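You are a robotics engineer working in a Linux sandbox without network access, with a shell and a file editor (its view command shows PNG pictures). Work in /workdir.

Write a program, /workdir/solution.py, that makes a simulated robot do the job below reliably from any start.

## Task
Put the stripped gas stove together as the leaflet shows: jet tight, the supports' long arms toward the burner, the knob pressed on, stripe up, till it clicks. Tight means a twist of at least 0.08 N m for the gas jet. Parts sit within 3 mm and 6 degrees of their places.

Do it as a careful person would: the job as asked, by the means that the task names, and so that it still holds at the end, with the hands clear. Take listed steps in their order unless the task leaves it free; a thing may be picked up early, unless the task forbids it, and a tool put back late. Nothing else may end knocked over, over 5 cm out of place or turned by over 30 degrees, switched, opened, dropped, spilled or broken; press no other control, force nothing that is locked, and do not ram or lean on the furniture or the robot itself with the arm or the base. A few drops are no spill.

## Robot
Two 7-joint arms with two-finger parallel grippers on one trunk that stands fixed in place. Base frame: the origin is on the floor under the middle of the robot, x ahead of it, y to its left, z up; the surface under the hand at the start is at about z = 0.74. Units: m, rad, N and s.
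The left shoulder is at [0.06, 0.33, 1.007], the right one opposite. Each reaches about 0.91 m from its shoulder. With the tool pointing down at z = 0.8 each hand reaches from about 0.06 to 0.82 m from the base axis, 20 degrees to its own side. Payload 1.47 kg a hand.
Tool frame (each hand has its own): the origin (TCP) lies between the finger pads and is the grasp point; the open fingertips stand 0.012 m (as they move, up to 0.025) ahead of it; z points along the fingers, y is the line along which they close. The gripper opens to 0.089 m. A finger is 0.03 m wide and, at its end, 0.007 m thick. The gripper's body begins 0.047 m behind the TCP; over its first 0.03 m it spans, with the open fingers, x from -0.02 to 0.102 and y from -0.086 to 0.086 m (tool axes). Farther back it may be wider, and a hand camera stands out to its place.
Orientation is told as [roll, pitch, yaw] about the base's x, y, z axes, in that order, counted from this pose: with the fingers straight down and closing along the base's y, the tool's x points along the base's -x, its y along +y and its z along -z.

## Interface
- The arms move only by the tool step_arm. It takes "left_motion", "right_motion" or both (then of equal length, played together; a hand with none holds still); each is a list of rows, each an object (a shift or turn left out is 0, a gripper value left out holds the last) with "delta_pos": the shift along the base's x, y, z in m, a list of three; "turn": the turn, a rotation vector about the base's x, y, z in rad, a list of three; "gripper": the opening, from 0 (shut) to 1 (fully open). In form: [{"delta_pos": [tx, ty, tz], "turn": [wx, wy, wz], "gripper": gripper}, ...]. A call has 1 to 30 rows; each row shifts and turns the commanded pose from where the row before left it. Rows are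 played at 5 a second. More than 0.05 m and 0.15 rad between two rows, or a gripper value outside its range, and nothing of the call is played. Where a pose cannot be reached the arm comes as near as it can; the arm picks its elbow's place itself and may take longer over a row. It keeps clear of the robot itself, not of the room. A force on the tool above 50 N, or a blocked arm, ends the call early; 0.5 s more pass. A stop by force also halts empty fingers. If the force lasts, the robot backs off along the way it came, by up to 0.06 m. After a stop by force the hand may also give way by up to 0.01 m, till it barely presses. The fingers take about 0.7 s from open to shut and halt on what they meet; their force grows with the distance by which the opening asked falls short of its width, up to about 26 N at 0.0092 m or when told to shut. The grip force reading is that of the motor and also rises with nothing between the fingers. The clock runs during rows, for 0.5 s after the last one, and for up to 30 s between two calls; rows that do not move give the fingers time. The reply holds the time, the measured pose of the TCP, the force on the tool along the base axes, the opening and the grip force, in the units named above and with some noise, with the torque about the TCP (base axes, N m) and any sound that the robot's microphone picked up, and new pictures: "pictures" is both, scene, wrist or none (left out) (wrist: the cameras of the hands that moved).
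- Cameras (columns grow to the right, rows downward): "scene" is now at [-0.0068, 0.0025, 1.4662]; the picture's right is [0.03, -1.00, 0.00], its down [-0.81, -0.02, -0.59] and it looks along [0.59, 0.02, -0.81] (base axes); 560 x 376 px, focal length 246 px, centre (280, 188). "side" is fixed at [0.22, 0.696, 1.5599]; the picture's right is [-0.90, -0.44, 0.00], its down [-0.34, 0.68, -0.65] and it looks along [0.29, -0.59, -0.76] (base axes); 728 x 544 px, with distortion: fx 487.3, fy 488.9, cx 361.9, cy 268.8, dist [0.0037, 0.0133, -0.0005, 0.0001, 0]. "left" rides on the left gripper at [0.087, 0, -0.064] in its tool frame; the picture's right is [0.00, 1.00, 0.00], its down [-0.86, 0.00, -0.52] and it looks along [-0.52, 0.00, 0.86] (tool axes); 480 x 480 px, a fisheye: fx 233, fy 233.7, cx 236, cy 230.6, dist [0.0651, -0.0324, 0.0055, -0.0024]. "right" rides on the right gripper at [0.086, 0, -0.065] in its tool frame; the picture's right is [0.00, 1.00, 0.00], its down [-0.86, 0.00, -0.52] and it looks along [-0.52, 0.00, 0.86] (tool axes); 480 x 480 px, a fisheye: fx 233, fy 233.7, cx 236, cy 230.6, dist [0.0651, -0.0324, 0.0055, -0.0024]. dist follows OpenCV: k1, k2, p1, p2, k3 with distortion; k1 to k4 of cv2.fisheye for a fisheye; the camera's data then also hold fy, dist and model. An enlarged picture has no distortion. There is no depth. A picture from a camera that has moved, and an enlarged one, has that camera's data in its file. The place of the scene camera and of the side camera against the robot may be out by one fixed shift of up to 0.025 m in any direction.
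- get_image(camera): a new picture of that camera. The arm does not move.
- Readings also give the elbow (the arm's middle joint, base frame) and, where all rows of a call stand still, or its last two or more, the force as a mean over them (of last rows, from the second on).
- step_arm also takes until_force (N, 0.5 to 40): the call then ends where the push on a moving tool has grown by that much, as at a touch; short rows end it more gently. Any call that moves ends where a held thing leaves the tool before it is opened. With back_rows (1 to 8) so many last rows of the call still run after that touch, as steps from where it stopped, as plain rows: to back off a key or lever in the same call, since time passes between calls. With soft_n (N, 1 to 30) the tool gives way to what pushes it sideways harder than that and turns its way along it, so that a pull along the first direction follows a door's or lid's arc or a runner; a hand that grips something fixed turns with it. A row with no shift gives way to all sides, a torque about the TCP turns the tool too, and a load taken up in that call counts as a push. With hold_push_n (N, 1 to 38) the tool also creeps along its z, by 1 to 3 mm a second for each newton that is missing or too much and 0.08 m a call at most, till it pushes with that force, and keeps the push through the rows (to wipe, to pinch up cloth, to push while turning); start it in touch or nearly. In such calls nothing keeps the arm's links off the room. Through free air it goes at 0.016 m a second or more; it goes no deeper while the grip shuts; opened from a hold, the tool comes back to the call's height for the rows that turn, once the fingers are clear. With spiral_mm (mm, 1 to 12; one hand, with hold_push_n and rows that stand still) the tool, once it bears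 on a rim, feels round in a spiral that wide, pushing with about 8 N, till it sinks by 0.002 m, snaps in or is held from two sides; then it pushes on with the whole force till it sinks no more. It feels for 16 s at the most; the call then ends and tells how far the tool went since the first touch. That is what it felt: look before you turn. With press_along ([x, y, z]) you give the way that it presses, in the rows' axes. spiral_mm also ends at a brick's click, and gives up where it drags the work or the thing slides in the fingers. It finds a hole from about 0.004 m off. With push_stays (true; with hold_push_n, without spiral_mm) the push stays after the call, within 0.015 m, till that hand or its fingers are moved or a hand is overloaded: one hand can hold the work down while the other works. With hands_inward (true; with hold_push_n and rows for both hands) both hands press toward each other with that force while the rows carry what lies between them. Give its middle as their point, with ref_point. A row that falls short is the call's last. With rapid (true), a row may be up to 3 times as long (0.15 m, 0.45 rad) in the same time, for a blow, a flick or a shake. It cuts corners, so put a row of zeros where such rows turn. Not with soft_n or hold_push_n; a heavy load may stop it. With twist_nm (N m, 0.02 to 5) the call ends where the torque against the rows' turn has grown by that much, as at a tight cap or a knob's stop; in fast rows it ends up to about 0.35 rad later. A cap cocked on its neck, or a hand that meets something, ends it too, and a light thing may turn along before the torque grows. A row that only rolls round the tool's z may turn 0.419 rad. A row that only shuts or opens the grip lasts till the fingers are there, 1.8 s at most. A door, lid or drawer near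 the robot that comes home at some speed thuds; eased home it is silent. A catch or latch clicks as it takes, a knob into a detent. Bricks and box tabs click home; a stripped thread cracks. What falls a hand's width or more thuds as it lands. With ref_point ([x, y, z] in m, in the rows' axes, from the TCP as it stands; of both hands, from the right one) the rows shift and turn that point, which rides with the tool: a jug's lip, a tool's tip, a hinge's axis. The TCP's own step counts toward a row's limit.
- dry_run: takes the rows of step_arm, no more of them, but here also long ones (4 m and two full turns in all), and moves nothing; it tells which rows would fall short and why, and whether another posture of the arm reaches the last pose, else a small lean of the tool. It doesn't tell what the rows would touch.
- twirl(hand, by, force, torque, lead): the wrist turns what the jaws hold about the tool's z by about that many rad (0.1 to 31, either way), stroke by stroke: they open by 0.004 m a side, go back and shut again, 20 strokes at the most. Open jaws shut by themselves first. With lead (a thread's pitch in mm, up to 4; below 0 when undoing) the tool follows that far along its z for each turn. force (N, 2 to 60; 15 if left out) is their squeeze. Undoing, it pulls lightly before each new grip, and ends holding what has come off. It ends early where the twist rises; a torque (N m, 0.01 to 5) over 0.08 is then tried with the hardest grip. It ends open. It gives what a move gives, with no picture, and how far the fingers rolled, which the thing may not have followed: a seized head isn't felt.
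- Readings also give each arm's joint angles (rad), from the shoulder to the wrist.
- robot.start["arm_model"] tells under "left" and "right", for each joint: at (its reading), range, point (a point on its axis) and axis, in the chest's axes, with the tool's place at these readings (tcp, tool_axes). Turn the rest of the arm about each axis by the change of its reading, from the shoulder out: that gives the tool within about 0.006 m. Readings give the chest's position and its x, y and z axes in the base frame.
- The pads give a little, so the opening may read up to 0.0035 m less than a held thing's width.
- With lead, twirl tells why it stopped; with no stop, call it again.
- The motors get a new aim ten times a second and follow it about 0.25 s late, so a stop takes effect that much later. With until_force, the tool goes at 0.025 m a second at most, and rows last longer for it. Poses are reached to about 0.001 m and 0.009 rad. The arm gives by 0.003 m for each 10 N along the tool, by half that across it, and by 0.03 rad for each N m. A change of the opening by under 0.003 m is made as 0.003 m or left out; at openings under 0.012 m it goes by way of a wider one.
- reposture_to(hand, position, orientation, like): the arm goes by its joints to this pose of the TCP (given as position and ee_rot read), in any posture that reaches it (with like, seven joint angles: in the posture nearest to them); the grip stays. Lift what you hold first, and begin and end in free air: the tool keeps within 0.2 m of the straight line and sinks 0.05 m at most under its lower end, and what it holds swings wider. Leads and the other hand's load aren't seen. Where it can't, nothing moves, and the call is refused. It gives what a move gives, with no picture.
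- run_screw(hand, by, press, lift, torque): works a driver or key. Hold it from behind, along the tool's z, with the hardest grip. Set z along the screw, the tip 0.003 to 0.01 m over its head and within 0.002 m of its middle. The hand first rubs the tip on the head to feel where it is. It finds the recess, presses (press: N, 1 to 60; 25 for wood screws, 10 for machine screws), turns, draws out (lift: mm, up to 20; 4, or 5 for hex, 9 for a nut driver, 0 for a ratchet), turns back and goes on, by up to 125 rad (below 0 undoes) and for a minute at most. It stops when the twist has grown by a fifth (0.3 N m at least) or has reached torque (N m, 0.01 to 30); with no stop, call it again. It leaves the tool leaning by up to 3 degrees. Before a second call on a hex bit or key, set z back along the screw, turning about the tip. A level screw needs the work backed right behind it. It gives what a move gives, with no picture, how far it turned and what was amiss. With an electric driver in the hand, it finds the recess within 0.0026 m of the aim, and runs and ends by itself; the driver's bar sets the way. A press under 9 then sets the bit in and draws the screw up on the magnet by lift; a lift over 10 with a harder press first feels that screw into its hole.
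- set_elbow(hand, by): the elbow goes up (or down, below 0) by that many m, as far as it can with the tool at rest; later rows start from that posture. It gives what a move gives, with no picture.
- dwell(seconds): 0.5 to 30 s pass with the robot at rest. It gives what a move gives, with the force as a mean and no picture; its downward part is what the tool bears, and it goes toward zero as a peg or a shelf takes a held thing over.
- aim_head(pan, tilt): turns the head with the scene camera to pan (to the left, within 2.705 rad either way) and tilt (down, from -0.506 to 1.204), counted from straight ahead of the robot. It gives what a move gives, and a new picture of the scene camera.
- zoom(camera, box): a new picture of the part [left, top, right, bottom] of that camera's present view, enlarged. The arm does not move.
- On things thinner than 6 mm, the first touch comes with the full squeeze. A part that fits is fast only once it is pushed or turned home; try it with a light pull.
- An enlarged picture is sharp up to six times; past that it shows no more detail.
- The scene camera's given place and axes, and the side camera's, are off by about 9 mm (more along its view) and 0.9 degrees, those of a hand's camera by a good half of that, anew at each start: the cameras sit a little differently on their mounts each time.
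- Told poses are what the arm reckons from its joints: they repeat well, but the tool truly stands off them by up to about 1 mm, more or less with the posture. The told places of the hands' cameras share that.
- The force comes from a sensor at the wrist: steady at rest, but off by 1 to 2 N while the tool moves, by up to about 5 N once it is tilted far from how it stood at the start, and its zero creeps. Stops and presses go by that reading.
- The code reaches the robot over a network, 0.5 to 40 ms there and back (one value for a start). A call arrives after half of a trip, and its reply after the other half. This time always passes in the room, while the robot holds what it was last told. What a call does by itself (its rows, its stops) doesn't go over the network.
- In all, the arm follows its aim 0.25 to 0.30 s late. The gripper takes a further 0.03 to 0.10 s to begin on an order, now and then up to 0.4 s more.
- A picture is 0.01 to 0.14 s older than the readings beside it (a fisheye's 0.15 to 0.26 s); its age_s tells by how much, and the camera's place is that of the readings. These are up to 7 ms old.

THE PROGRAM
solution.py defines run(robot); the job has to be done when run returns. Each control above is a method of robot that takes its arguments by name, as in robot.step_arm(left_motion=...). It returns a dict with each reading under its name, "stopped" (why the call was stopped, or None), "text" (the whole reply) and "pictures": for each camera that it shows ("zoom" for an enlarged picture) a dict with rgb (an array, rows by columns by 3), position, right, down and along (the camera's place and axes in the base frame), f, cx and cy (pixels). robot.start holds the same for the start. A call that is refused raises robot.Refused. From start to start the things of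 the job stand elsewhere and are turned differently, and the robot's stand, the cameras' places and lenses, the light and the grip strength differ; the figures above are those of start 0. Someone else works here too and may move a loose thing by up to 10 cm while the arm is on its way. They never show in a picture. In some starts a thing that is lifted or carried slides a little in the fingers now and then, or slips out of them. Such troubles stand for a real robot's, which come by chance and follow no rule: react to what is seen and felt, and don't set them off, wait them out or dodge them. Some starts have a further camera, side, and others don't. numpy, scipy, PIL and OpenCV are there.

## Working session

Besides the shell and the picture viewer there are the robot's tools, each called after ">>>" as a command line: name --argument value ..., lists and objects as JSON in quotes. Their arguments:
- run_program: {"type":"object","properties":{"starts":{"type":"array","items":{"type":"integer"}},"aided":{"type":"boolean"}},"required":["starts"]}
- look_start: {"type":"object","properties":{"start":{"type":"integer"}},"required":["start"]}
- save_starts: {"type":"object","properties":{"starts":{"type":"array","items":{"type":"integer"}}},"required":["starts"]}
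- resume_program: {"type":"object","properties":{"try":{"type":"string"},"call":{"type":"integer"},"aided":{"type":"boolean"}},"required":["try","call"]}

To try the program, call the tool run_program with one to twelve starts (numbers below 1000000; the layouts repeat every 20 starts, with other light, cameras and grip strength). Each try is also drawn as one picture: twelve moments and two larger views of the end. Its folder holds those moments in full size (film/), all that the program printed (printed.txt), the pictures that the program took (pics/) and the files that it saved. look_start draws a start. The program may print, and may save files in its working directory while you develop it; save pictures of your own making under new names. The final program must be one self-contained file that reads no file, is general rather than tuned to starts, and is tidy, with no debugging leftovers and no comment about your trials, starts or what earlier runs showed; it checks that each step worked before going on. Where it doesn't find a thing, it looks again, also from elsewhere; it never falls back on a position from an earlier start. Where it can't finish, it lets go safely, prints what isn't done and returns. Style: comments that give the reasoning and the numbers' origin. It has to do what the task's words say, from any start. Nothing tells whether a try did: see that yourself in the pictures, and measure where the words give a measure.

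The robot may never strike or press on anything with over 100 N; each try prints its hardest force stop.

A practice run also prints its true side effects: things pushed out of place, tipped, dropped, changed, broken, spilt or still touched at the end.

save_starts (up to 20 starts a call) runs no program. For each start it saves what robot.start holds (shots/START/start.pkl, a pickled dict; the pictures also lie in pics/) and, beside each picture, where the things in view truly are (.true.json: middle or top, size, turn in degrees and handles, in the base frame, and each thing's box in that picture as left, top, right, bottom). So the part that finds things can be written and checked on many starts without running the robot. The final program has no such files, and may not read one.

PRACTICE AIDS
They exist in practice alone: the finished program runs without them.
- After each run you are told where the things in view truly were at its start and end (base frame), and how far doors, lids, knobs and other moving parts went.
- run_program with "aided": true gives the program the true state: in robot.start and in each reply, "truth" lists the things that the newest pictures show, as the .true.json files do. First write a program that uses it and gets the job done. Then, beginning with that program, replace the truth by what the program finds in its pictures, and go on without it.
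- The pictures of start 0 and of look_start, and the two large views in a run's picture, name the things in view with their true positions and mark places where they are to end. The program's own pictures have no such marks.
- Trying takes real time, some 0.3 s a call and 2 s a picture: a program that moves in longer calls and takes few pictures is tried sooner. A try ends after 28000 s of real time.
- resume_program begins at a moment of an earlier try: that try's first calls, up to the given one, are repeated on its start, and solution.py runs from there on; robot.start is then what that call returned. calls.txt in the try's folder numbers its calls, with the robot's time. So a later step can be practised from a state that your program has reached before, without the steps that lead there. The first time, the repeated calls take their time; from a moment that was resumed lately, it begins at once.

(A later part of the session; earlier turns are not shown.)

>>> run_program --starts '[120,121,122,123]' --aided true

```text
start 120: the program ran to its end; ended at 328 s after 207 calls; force stops 0; side effects: none; picture: runs/021_start120/film.png
truly, at the start (base frame, m): stripped gas stove middle [0.498, 0.086, 0.779], turned -174.0 degrees; spark igniter middle [0.364, 0.331, 0.78], turned -95.0 degrees; drip pan middle [0.605, 0.433, 0.754], turned -88.0 degrees; burner cup middle [0.735, -0.249, 0.766], turned 24.0 degrees; burner crown middle [0.375, 0.466, 0.756], turned -95.0 degrees; burner cap middle [0.566, -0.394, 0.748], turned -78.0 degrees; canister bay cover middle [0.543, -0.129, 0.753], turned -90.0 degrees; pan support middle [0.463, -0.253, 0.775], turned -82.0 degrees; pan support middle [0.503, -0.248, 0.775], turned -82.0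 degrees; pan support middle [0.542, -0.242, 0.775], turned -82.0 degrees; pan support middle [0.582, -0.237, 0.775], turned -82.0 degrees; gas jet middle [0.368, 0.381, 0.757], turned -95.0 degrees; gas knob middle [0.387, -0.246, 0.768], turned -70.0 degrees; knob rest middle [0.393, -0.244, 0.746], turned -70.0 degrees; support rack middle [0.523, -0.252, 0.751], turned -82.0 degrees; burner parts board middle [0.37, 0.406, 0.753], turned -95.0 degrees
truly, at the end (base frame, m): stripped gas stove middle [0.498, 0.086, 0.779], turned -174.0 degrees; spark igniter middle [0.479, 0.078, 0.794], turned -133.0 degrees; drip pan middle [0.605, 0.433, 0.754], turned -88.0 degrees; burner cup middle [0.735, -0.249, 0.766], turned 24.0 degrees; burner crown middle [0.375, 0.466, 0.756], turned -95.0 degrees; burner cap middle [0.566, -0.394, 0.748], turned -78.0 degrees; canister bay cover middle [0.543, -0.129, 0.753], turned -90.0 degrees; pan support middle [0.463, -0.253, 0.775], turned -82.0 degrees; pan support middle [0.503, -0.248, 0.775], turned -82.0 degrees; pan support middle [0.542, -0.242, 0.775], turned -82.0 degrees; pan support middle [0.582, -0.237, 0.775], turned -82.0 degrees; gas jet middle [0.52, 0.082, 0.779], turned -52.0 degrees; gas knob middle [0.387, -0.246, 0.768], turned -70.0 degrees; burner parts board middle [0.37, 0.406, 0.753], turned -95.0 degrees; upper baking plate middle [0.42, -0.707, 0.766], turned -90.0 degrees; knob rest middle [0.393, -0.244, 0.746], turned -70.0 degrees
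Stopped: the stove has moved. Not done: drip pan, cup, crown, cap, supports, cover, knob.

start 121: the program ran to its end; ended at 358 s after 221 calls; force stops 0; side effects: none; picture: runs/021_start121/film.png
truly, at the start (base frame, m): stripped gas stove middle [0.481, 0.19, 0.779], turned -90.0 degrees; spark igniter middle [0.316, 0.452, 0.78], turned -87.0 degrees; drip pan middle [0.503, 0.507, 0.754], turned -90.0 degrees; burner cup middle [0.586, -0.317, 0.766], turned -8.0 degrees; burner crown middle [0.309, 0.587, 0.756], turned -87.0 degrees; burner cap middle [0.364, -0.251, 0.748], turned 148.0 degrees; canister bay cover middle [0.492, -0.045, 0.753], turned -90.0 degrees; pan support middle [0.561, -0.13, 0.775], turned -124.0 degrees; pan support middle [0.595, -0.153, 0.775], turned -124.0 degrees; pan support middle [0.628, -0.175, 0.775], turned -124.0 degrees; pan support middle [0.661, -0.197, 0.775], turned -124.0 degrees; gas jet middle [0.314, 0.502, 0.757], turned -87.0 degrees; gas knob middle [0.304, -0.147, 0.768], turned -87.0 degrees; knob rest middle [0.31, -0.146, 0.746], turned -87.0 degrees; support rack middle [0.607, -0.17, 0.751], turned -124.0 degrees; heat cover middle [0.542, -0.45, 0.751], turned -90.0 degrees
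truly, at the end (base frame, m): stripped gas stove middle [0.479, 0.19, 0.779], turned -90.0 degrees; spark igniter middle [0.485, 0.17, 0.794], turned -147.0 degrees; drip pan middle [0.505, 0.508, 0.754], turned -90.0 degrees; burner cup middle [0.586, -0.317, 0.766], turned -8.0 degrees; burner crown middle [0.309, 0.587, 0.756], turned -87.0 degrees; burner cap middle [0.364, -0.251, 0.748], turned 148.0 degrees; canister bay cover middle [0.492, -0.045, 0.753], turned -90.0 degrees; pan support middle [0.561, -0.13, 0.775], turned -124.0 degrees; pan support middle [0.595, -0.153, 0.775], turned -124.0 degrees; pan support middle [0.628, -0.175, 0.775], turned -124.0 degrees; pan support middle [0.661, -0.197, 0.775], turned -124.0 degrees; gas jet middle [0.485, 0.211, 0.779], turned -73.0 degrees; gas knob middle [0.304, -0.147, 0.768], turned -87.0 degrees; burner parts board middle [0.312, 0.527, 0.753], turned -87.0 degrees; upper baking plate middle [0.37, -0.607, 0.766], turned -90.0 degrees; leaflet middle [0.748, 0.236, 0.873], turned -93.0 degrees
Stopped: the stove has moved. Not done: drip pan, cup, crown, cap, supports, cover, knob.
The hands aren't parked: the drip pan slipped from the fingers.

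start 122: the program ran to its end; ended at 343 s after 207 calls; force stops 0; side effects: none; picture: runs/021_start122/film.png
truly, at the start (base frame, m): stripped gas stove middle [0.481, 0.19, 0.779], turned -90.0 degrees; spark igniter middle [0.328, 0.429, 0.78], turned -98.0 degrees; drip pan middle [0.614, 0.499, 0.754], turned 85.0 degrees; burner cup middle [0.622, -0.291, 0.766], turned -5.0 degrees; burner crown middle [0.348, 0.562, 0.756], turned -98.0 degrees; burner cap middle [0.284, 0.045, 0.748], turned -56.0 degrees; canister bay cover middle [0.515, -0.051, 0.753], turned -90.0 degrees; pan support middle [0.423, -0.149, 0.775], turned -93.0 degrees; pan support middle [0.463, -0.152, 0.775], turned -93.0 degrees; pan support middle [0.503, -0.154, 0.775], turned -93.0 degrees; pan support middle [0.543, -0.156, 0.775], turned -93.0 degrees; gas jet middle [0.335, 0.478, 0.757], turned -98.0 degrees; gas knob middle [0.307, -0.164, 0.768], turned -64.0 degrees; heat cover middle [0.542, -0.45, 0.751], turned -90.0 degrees; support rack middle [0.482, -0.16, 0.751], turned -93.0 degrees; knob rest middle [0.312, -0.162, 0.746], turned -64.0 degrees
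truly, at the end (base frame, m): stripped gas stove middle [0.478, 0.19, 0.779], turned -90.0 degrees; spark igniter middle [0.328, 0.429, 0.78], turned -98.0 degrees; drip pan middle [0.614, 0.499, 0.754], turned 85.0 degrees; burner cup middle [0.622, -0.291, 0.766], turned -5.0 degrees; burner crown middle [0.348, 0.562, 0.756], turned -98.0 degrees; burner cap middle [0.284, 0.045, 0.748], turned -56.0 degrees; canister bay cover middle [0.515, -0.051, 0.753], turned -90.0 degrees; pan support middle [0.423, -0.149, 0.775], turned -93.0 degrees; pan support middle [0.463, -0.152, 0.775], turned -93.0 degrees; pan support middle [0.503, -0.154, 0.775], turned -93.0 degrees; pan support middle [0.543, -0.156, 0.775], turned -93.0 degrees; gas jet middle [0.484, 0.211, 0.779], turned -135.0 degrees; gas knob middle [0.307, -0.164, 0.768], turned -64.0 degrees; burner parts board middle [0.339, 0.503, 0.753], turned -98.0 degrees; upper baking plate middle [0.37, -0.607, 0.766], turned -90.0 degrees; heat cover middle [0.542, -0.45, 0.751], turned -90.0 degrees
Looking again: the jet doesn't sit in its place.
Stopped: no hand can bring the jet to its place. Not done: jet, igniter, drip pan, cup, crown, cap, supports, cover, knob.

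start 123: the program ran to its end; ended at 341 s after 219 calls; force stops 0; side effects: none; picture: runs/021_start123/film.png
truly, at the start (base frame, m): stripped gas stove middle [0.531, 0.14, 0.779], turned -90.0 degrees; spark igniter middle [0.388, 0.384, 0.78], turned -84.0 degrees; drip pan middle [0.59, 0.46, 0.754], turned -95.0 degrees; burner cup middle [0.699, -0.354, 0.766], turned -131.0 degrees; burner crown middle [0.373, 0.518, 0.756], turned -84.0 degrees; burner cap middle [0.436, -0.274, 0.748], turned 153.0 degrees; canister bay cover middle [0.586, -0.101, 0.753], turned 94.0 degrees; pan support middle [0.542, -0.223, 0.775], turned -90.0 degrees; pan support middle [0.582, -0.223, 0.775], turned -90.0 degrees; pan support middle [0.622, -0.223, 0.775], turned -90.0 degrees; pan support middle [0.662, -0.223, 0.775], turned -90.0 degrees; gas jet middle [0.382, 0.434, 0.757], turned -84.0 degrees; gas knob middle [0.387, -0.103, 0.768], turned -72.0 degrees; knob rest middle [0.392, -0.102, 0.746], turned -72.0 degrees; support rack middle [0.602, -0.23, 0.751], turned -90.0 degrees; leaflet middle [0.834, 0.242, 0.873], turned -92.0 degrees
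truly, at the end (base frame, m): stripped gas stove middle [0.53, 0.14, 0.779], turned -90.0 degrees; spark igniter middle [0.535, 0.119, 0.794], turned -113.0 degrees; drip pan middle [0.591, 0.459, 0.754], turned -95.0 degrees; burner cup middle [0.699, -0.354, 0.766], turned -131.0 degrees; burner crown middle [0.373, 0.518, 0.756], turned -84.0 degrees; burner cap middle [0.436, -0.274, 0.748], turned 153.0 degrees; canister bay cover middle [0.586, -0.101, 0.753], turned 94.0 degrees; pan support middle [0.542, -0.223, 0.775], turned -90.0 degrees; pan support middle [0.582, -0.223, 0.775], turned -90.0 degrees; pan support middle [0.622, -0.223, 0.775], turned -90.0 degrees; pan support middle [0.662, -0.223, 0.775], turned -90.0 degrees; gas jet middle [0.536, 0.161, 0.779], turned -129.0 degrees; gas knob middle [0.387, -0.103, 0.768], turned -72.0 degrees; burner parts board middle [0.379, 0.458, 0.753], turned -84.0 degrees; upper baking plate middle [0.42, -0.657, 0.766], turned -90.0 degrees; heat cover middle [0.592, -0.5, 0.751], turned -90.0 degrees
Looking again: the drip pan slipped from the fingers.
Stopped: the stove has moved. Not done: drip pan, cup, crown, cap, supports, cover, knob.
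```

```bash
cd /workdir; for s in 120 121 122 123; do echo "#### $s"; grep -v "reposture_to\|travel\| now \|END" runs/021_start$s/log.txt | sed -n '/===== jet/,$p' | sed 's/stopped in row \([0-9]*\) (.* hand): the force on the tool changed.*/touch row \1/' | cut -c1-200 | grep -v "press False\|grip \|until_force" | awk -v s=$s 'BEGIN{p=(s==122||s==120)} /===== drip/{p=1} p'; done
```

```text
#### 120
[74 71] ===== jet
[83 85]  fit 019_JET 0.93 (367.7 380.8 748.1 | -0.0 0.0 -0.0) d [-0.03 -0.09  0.07] T [0.368, 0.381, 0.757] y-95.0 t0 z0.748
[83 85]  fit 020_JET 0.37 (365.9 384.9 740.1 | -0.0 -0.0 0.3) d [-0.2  -0.12  0.1 ] T [0.368, 0.381, 0.757] y-95.0 t0 z0.748
[87 90]  fit 021_JET 0.83 (367.7 380.9 748.0 | -0.0 0.0 -0.0) d [ 0.01  0.07 -0.08] T [0.368, 0.381, 0.757] y-95.0 t0 z0.748
[90 92]  fit 022_JET 0.68 (367.0 381.8 747.4 | 0.9 0.5 0.0) d [-0.57  1.02 -0.6 ] T [0.368, 0.381, 0.757] y-94.0 t0 z0.748
[90 92]  fit 023_JET 0.80 (366.7 382.2 747.1 | 1.4 0.8 0.0) d [-0.07  0.2  -0.52] T [0.368, 0.381, 0.757] y-94.0 t0 z0.748
[90 92]   held jet (-1.9 -0.0 29.4 | -155.6 89.5 -2.2) open 15.6 F [0.2 0.  0.5]
[91 93]   vantage stove [-40.   0.   0.]
[97 100]  fit 024_STOVE 0.83 (520.1 82.1 740.1 | -0.0 -0.1 -174.1) d [-0.21  0.06  0.18] T [0.498, 0.086, 0.779] y-174.0 t0 z0.74
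[101 104]  fit 025_JET 0.72 (520.6 82.2 804.0 | -0.1 -0.2 36.0) d [-0.18  0.07 -0.17] T [0.522, 0.081, 0.814] y-58.0 t2 z0.805
[101 104]  fit 026_JET 0.70 (520.7 82.1 804.1 | -0.2 -0.2 36.0) d [-0.38  0.15 -0.45] T [0.522, 0.081, 0.814] y-58.0 t2 z0.805
[101 104]   held jet (-2.1 -0.0 29.5 | -155.6 89.5 -2.1) open 15.6 F [ 0.5  0.5 -0.1]
[104 108]   press True (4,) short [ 0.25 -0.44 12.96] F [0.1 0.7 0.5] M [-0.1   0.03  0.  ]
[105 109]   press True (7,) short [ 0.45 -0.54 12.86] F [0.  0.8 0.6] M [-0.1   0.03  0.  ]
[109 114]   press True (4,) short [-0.23  0.57 12.26] F [0.6 0.9 0.6] M [-0.05  0.16  0.01]
[110 115]   press True (7,) short [-0.33  0.77 12.16] F [0.4 0.9 0.9] M [-0.04  0.13  0.  ]
[114 120]   press True (4,) short [-0.06 -0.32 12.76] F [0.6 0.2 0.4] M [-0.04  0.07  0.  ]
[115 122]   press True (7,) short [-0.06 -0.32 12.66] F [0.4 0.6 0.5] M [-0.07  0.08  0.  ]
[119 126]   press True (4,) short [ 0.13 -0.15 12.56] F [0.8 0.4 0.5] M [-0.07  0.1   0.  ]
[120 128]   press True (7,) short [ 0.13 -0.25 12.56] F [0.7 0.4 0.6] M [-0.06  0.13  0.  ]
[124 132]   press True (4,) short [-0.24 -0.26 11.46] F [0.2 0.6 0.5] M [-0.05  0.11  0.  ]
[124 132]   seated jet (1.2 -0.7 6.5 | 0.0 0.0 -150.2)
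[127 163] twirl {'hand': 'left', 'by': 8} | fingers rolled: 7.994 / strokes: 4
[129 191] twirl {'hand': 'left', 'by': 8} | fingers rolled: 7.994 / strokes: 4
[131 228] twirl {'hand': 'left', 'by': 8} | fingers rolled: 7.994 / strokes: 4
[133 242] twirl {'hand': 'left', 'by': 8} | fingers rolled: 0.716 / strokes: 2 / stopped: the twist at the wrist rose to the torque asked for
[137 245]  fit 027_JET 0.83 (519.1 82.3 770.0 | -0.0 0.0 35.9) d [-0.01  0.13 -0.04] T [0.52, 0.082, 0.779] y-52.0 t0 z0.77
[137 245]   result jet (1.0 -0.2 -0.0 | -0.0 -0.0 -150.0)
[137 245] ===== igniter
[142 250]  fit 028_IGNITER 0.91 (363.6 330.9 748.0 | 0.0 0.0 0.0) d [0.01 0.23 0.  ] T [0.364, 0.331, 0.78] y-95.0 t0 z0.748
[146 255]  fit 029_IGNITER 0.83 (363.7 331.0 748.0 | 0.0 0.0 -0.6) d [ 0.02  0.02 -0.05] T [0.364, 0.331, 0.78] y-95.0 t0 z0.748
[149 257]  fit 030_IGNITER 0.70 (363.6 331.0 748.0 | 0.1 -0.0 -0.6) d [-0.14  0.09  0.09] T [0.364, 0.331, 0.781] y-95.0 t0 z0.748
[149 257]  fit 031_IGNITER 0.70 (364.6 334.5 747.2 | 2.1 -0.6 -0.6) d [-0.23 -0.57 -0.13] T [0.364, 0.331, 0.781] y-95.0 t0 z0.748
[149 257]   held igniter (-0.6 0.2 55.1 | -110.5 141.8 -0.3) open 12.0 F [0.6 0.4 0.7]
[150 259]   vantage stove [0. 0. 0.]
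[156 266]  fit 032_STOVE 0.90 (519.3 82.3 739.7 | -0.0 -0.0 -173.9) d [ 0.25  0.19 -0.37] T [0.498, 0.086, 0.779] y-174.0 t0 z0.74
[159 268]  fit 033_IGNITER 0.73 (478.2 77.4 805.6 | 0.0 0.3 -38.8) d [-0.11 -0.18 -0.  ] T [0.479, 0.077, 0.838] y-133.0 t0 z0.806
[159 268]  fit 034_IGNITER 0.73 (478.2 77.4 805.6 | 0.0 0.3 -38.8) d [-0.11 -0.18 -0.  ] T [0.479, 0.077, 0.838] y-133.0 t0 z0.806
[159 268]   held igniter (-0.4 0.1 55.1 | -110.6 142.0 -0.1) open 12.0 F [0.5 0.3 0.1]
[162 275]   press True (4,) short [-0.22  0.06  5.31] F [0.3 0.5 0.8] M [-0.07  0.04  0.  ]
[162 275]   seated igniter (0.2 -0.1 0.3 | -0.0 0.0 135.0)
[166 278]  fit 035_IGNITER 0.91 (478.3 77.9 761.7 | -0.0 0.0 -38.9) d [-0.2  -0.02 -0.05] T [0.479, 0.078, 0.794] y-133.0 t0 z0.762
[166 278]   result igniter (0.2 -0.0 -0.0 | -0.0 0.0 134.9)
[166 278] ===== drip pan
[172 286]  fit 036_PAN 0.85 (604.8 432.6 740.2 | -0.1 -0.0 -87.7) d [ 0.25 -0.28  0.18] T [0.605, 0.433, 0.754] y-88.0 t0 z0.74
[177 290]  fit 037_PAN 0.83 (604.8 432.6 740.4 | -0.2 -0.0 -87.7) d [0.07 0.03 0.26] T [0.605, 0.433, 0.754] y-88.0 t0 z0.74
[180 293]  fit 038_PAN 0.72 (605.3 432.4 740.5 | -0.4 0.0 -87.6) d [ 0.42 -0.26  0.07] T [0.605, 0.433, 0.754] y-88.0 t0 z0.74
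[180 293]  fit 039_PAN 0.71 (605.3 432.5 740.4 | -0.4 0.0 -87.6) d [ 0.56 -0.52  0.38] T [0.605, 0.433, 0.754] y-88.0 t0 z0.74
[180 293]   held drip pan (0.5 -0.2 26.0 | 173.7 46.1 -0.4) open 49.9 F [-1.   0.3  2.5]
[181 294]   vantage stove [-80.   0.   0.]
[186 301]  fit 040_STOVE 0.00 (526.4 84.8 739.7 | -0.0 -0.0 -176.6) d [0. 0. 0.] T [0.498, 0.086, 0.779] y-174.0 t0 z0.74
[192 314]   press True (4, 0.002) short [ 0.29 -0.43 10.44] F [ 0.2  0.1 -1. ] M [0.04 0.18 0.03]
#### 121
[193 328] ===== drip pan
[199 335]  fit 035_PAN 0.86 (502.3 507.0 740.0 | -0.1 -0.0 -89.9) d [-0.31 -0.27  0.03] T [0.503, 0.507, 0.754] y-90.0 t0 z0.74
[204 340]  fit 036_PAN 0.82 (502.5 507.0 740.2 | -0.2 -0.0 -89.9) d [0.19 0.03 0.17] T [0.503, 0.507, 0.754] y-90.0 t0 z0.74
[207 342]  fit 037_PAN 0.64 (502.4 507.1 740.2 | -0.2 0.2 -89.9) d [-0.1   0.04  0.01] T [0.503, 0.507, 0.754] y-90.0 t0 z0.74
[207 342]  fit 038_PAN 0.64 (502.3 507.2 740.1 | -0.2 0.2 -89.9) d [ 0.   -0.19  0.63] T [0.503, 0.507, 0.754] y-90.0 t0 z0.74
[207 342]   held drip pan (0.3 0.1 26.2 | 173.6 46.8 0.3) open 50.4 F [-0.4  0.3  0.7]
[208 344]   vantage stove [ 80. -80.   0.]
[214 351]  fit 039_STOVE 0.21 (470.9 210.3 740.0 | -0.0 -0.0 -89.4) d [-1.85  1.38  0.14] T [0.479, 0.19, 0.779] y-90.0 t0 z0.74
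#### 122
[73 71] ===== jet
[82 85]  fit 018_JET 0.90 (335.1 478.3 748.1 | 0.0 0.0 0.0) d [-0.06  0.11  0.1 ] T [0.335, 0.478, 0.757] y-98.0 t0 z0.748
[82 85]  fit 019_JET 0.42 (333.1 481.9 740.0 | 0.0 -0.0 -0.0) d [ 0.16 -0.15  0.02] T [0.335, 0.478, 0.757] y-98.0 t0 z0.748
[86 90]  fit 020_JET 0.82 (335.2 478.5 747.9 | 0.0 0.0 -0.0) d [ 0.01  0.17 -0.23] T [0.335, 0.478, 0.757] y-98.0 t0 z0.748
[89 92]  fit 021_JET 0.78 (334.8 479.7 747.3 | 1.0 0.7 -0.0) d [-0.57  1.15 -0.61] T [0.335, 0.478, 0.757] y-98.0 t1 z0.748
[89 92]  fit 022_JET 0.80 (334.7 479.8 747.3 | 1.4 1.0 -0.0) d [-0.12  0.39 -0.63] T [0.335, 0.478, 0.757] y-98.0 t1 z0.748
[89 92]   held jet (-1.0 -0.1 28.4 | -155.5 89.6 -1.8) open 16.0 F [ 0.1 -0.1  0.4]
[90 93]   vantage stove [0. 0. 0.]
[95 99]  fit 023_STOVE 0.86 (487.1 210.6 740.1 | -0.0 0.0 -90.0) d [-0.16  0.29  0.21] T [0.481, 0.19, 0.779] y-90.0 t0 z0.74
[98 101]  fit 024_JET 0.80 (486.6 210.9 803.6 | -0.1 0.1 -45.2) d [ 0.07  0.3  -0.23] T [0.486, 0.21, 0.814] y-143.0 t2 z0.805
[98 101]  fit 025_JET 0.80 (486.6 210.9 803.6 | -0.1 0.1 -45.2) d [ 0.07  0.3  -0.23] T [0.486, 0.21, 0.814] y-143.0 t2 z0.805
[98 101]   held jet (-1.3 -0.1 28.7 | -155.5 89.6 -2.2) open 16.0 F [0.4 0.1 0. ]
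[101 106]   press True (4,) short [0.13 0.9  8.02] F [ 0.5  0.8 -0.3] M [0.   0.02 0.01]
[101 106]   seated jet (-0.9 0.1 3.0 | -0.0 0.1 45.3)
[104 135] twirl {'hand': 'left', 'by': 8} | fingers rolled: 7.994 / strokes: 4
[106 172] twirl {'hand': 'left', 'by': 8} | fingers rolled: 7.994 / strokes: 4
[108 210] twirl {'hand': 'left', 'by': 8} | fingers rolled: 7.994 / strokes: 5
[110 234] twirl {'hand': 'left', 'by': 8} | fingers rolled: 3.124 / strokes: 4 / stopped: the twist at the wrist rose to the torque asked for
[114 238]  fit 026_JET 0.85 (483.9 210.4 770.1 | -0.0 0.0 -45.0) d [ 0.3  -0.19 -0.  ] T [0.484, 0.211, 0.779] y-135.0 t0 z0.77
[114 238] !!! TROUBLE Lost("the jet doesn't sit in its place") [('left', array([484.2, 210. , 870.4]), 0.0279), ('right', array([ 300.3, -450. , 1079.8]), 0.0888)]
[133 254]  fit 027_JET 0.35 (343.3 54.1 740.0 | 0.0 0.0 0.0) d [-0.21  0.15 -0.  ] T [0.484, 0.211, 0.779] y-135.0 t0 z0.77
[134 254]  fit 028_JET 0.32 (343.6 55.7 748.0 | 0.0 0.0 -0.0) d [-0.28  0.12  0.  ] T [0.484, 0.211, 0.779] y-135.0 t0 z0.77
[153 278]  fit 029_JET 0.20 (348.4 67.3 748.0 | -0.0 -0.0 0.0) d [ 0.01 -0.06 -0.  ] T [0.484, 0.211, 0.779] y-135.0 t0 z0.77
[154 278]  fit 030_JET 0.00 (348.8 69.3 740.0 | 0.0 0.0 0.0) d [0. 0. 0.] T [0.484, 0.211, 0.779] y-135.0 t0 z0.77
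[193 331]  fit 031_JET 0.52 (354.8 66.6 740.0 | -0.0 0.0 -0.0) d [-0.05 -0.14 -0.  ] T [0.484, 0.211, 0.779] y-135.0 t0 z0.77
[194 331]  fit 032_JET 0.35 (343.0 72.2 748.0 | 0.0 0.0 -0.0) d [0.09 0.09 0.01] T [0.484, 0.211, 0.779] y-135.0 t0 z0.77
[194 331] found jet (354.8 66.6 740.0 | -0.0 0.0 -0.0) 0.41670712180759595
[194 331] ===== jet
#### 123
[149 264] ===== drip pan
[155 270]  fit 040_PAN 0.85 (590.4 460.5 740.2 | -0.1 0.0 -94.8) d [ 0.28 -0.02  0.25] T [0.59, 0.46, 0.754] y-95.0 t0 z0.74
[160 275]  fit 041_PAN 0.81 (590.5 460.4 740.6 | -0.1 0.0 -94.8) d [ 0.13 -0.03  0.37] T [0.59, 0.46, 0.754] y-95.0 t0 z0.74
[163 278]  fit 042_PAN 0.54 (590.5 459.9 741.2 | -0.3 -0.5 -94.7) d [ 0.04 -0.5   0.61] T [0.59, 0.46, 0.754] y-95.0 t0 z0.74
[163 278]  fit 043_PAN 0.51 (589.7 465.5 732.2 | -0.1 -0.1 -94.7) d [ 0.24 -0.12  0.58] T [0.59, 0.46, 0.754] y-95.0 t0 z0.74
[163 278]   held drip pan (0.7 0.0 26.0 | -178.4 -23.3 1.1) open 52.1 F [-0.2  0.1 -0.3]
[164 280] !!! TROUBLE Lost('the drip pan slipped from the fingers') [('left', array([590.1, 460.2, 837. ]), 0.0), ('right', array([ 299.9, -449.6, 1080.1]), 0.0888)]
[178 291]  fit 044_PAN 0.94 (590.5 459.0 740.3 | -0.0 -0.0 -94.8) d [ 0.04 -0.08  0.29] T [0.591, 0.46, 0.754] y-95.0 t0 z0.74
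[178 291] found drip pan (590.5 459.0 740.3 | -0.0 -0.0 -94.8) 0.9361941260074883
[178 291] ===== drip pan
[184 300]  fit 045_PAN 0.88 (590.7 459.9 740.6 | -0.0 0.0 -94.8) d [ 0.26 -0.43  0.64] T [0.591, 0.46, 0.754] y-95.0 t0 z0.74
[189 305]  fit 046_PAN 0.81 (590.8 459.9 740.6 | -0.1 0.1 -94.8) d [ 0.1  -0.01 -0.05] T [0.591, 0.46, 0.754] y-95.0 t0 z0.74
[192 308]  fit 047_PAN 0.55 (590.8 459.8 740.6 | -0.2 -0.4 -94.8) d [-0.05 -0.13 -0.04] T [0.591, 0.46, 0.754] y-95.0 t0 z0.74
[192 308]  fit 048_PAN 0.53 (588.7 463.9 732.4 | -0.3 -0.6 -94.7) d [-0.23 -0.09  0.11] T [0.591, 0.46, 0.754] y-95.0 t0 z0.74
[192 308]   held drip pan (-0.5 0.1 26.4 | 173.9 46.5 -0.2) open 49.9 F [-0.2  0.2  0.3]
[193 309]   vantage stove [ 40. -80.   0.]
[198 314]  fit 049_STOVE 0.00 (536.6 150.2 740.4 | -0.0 0.0 -87.0) d [0. 0. 0.] T [0.53, 0.14, 0.779] y-90.0 t0 z0.74
[204 326]   press True (4, 0.002) short [-0.22 -0.37  9.83] F [-0.3  0.2 -2.3] M [-0.03 -0.03  0.  ]
```

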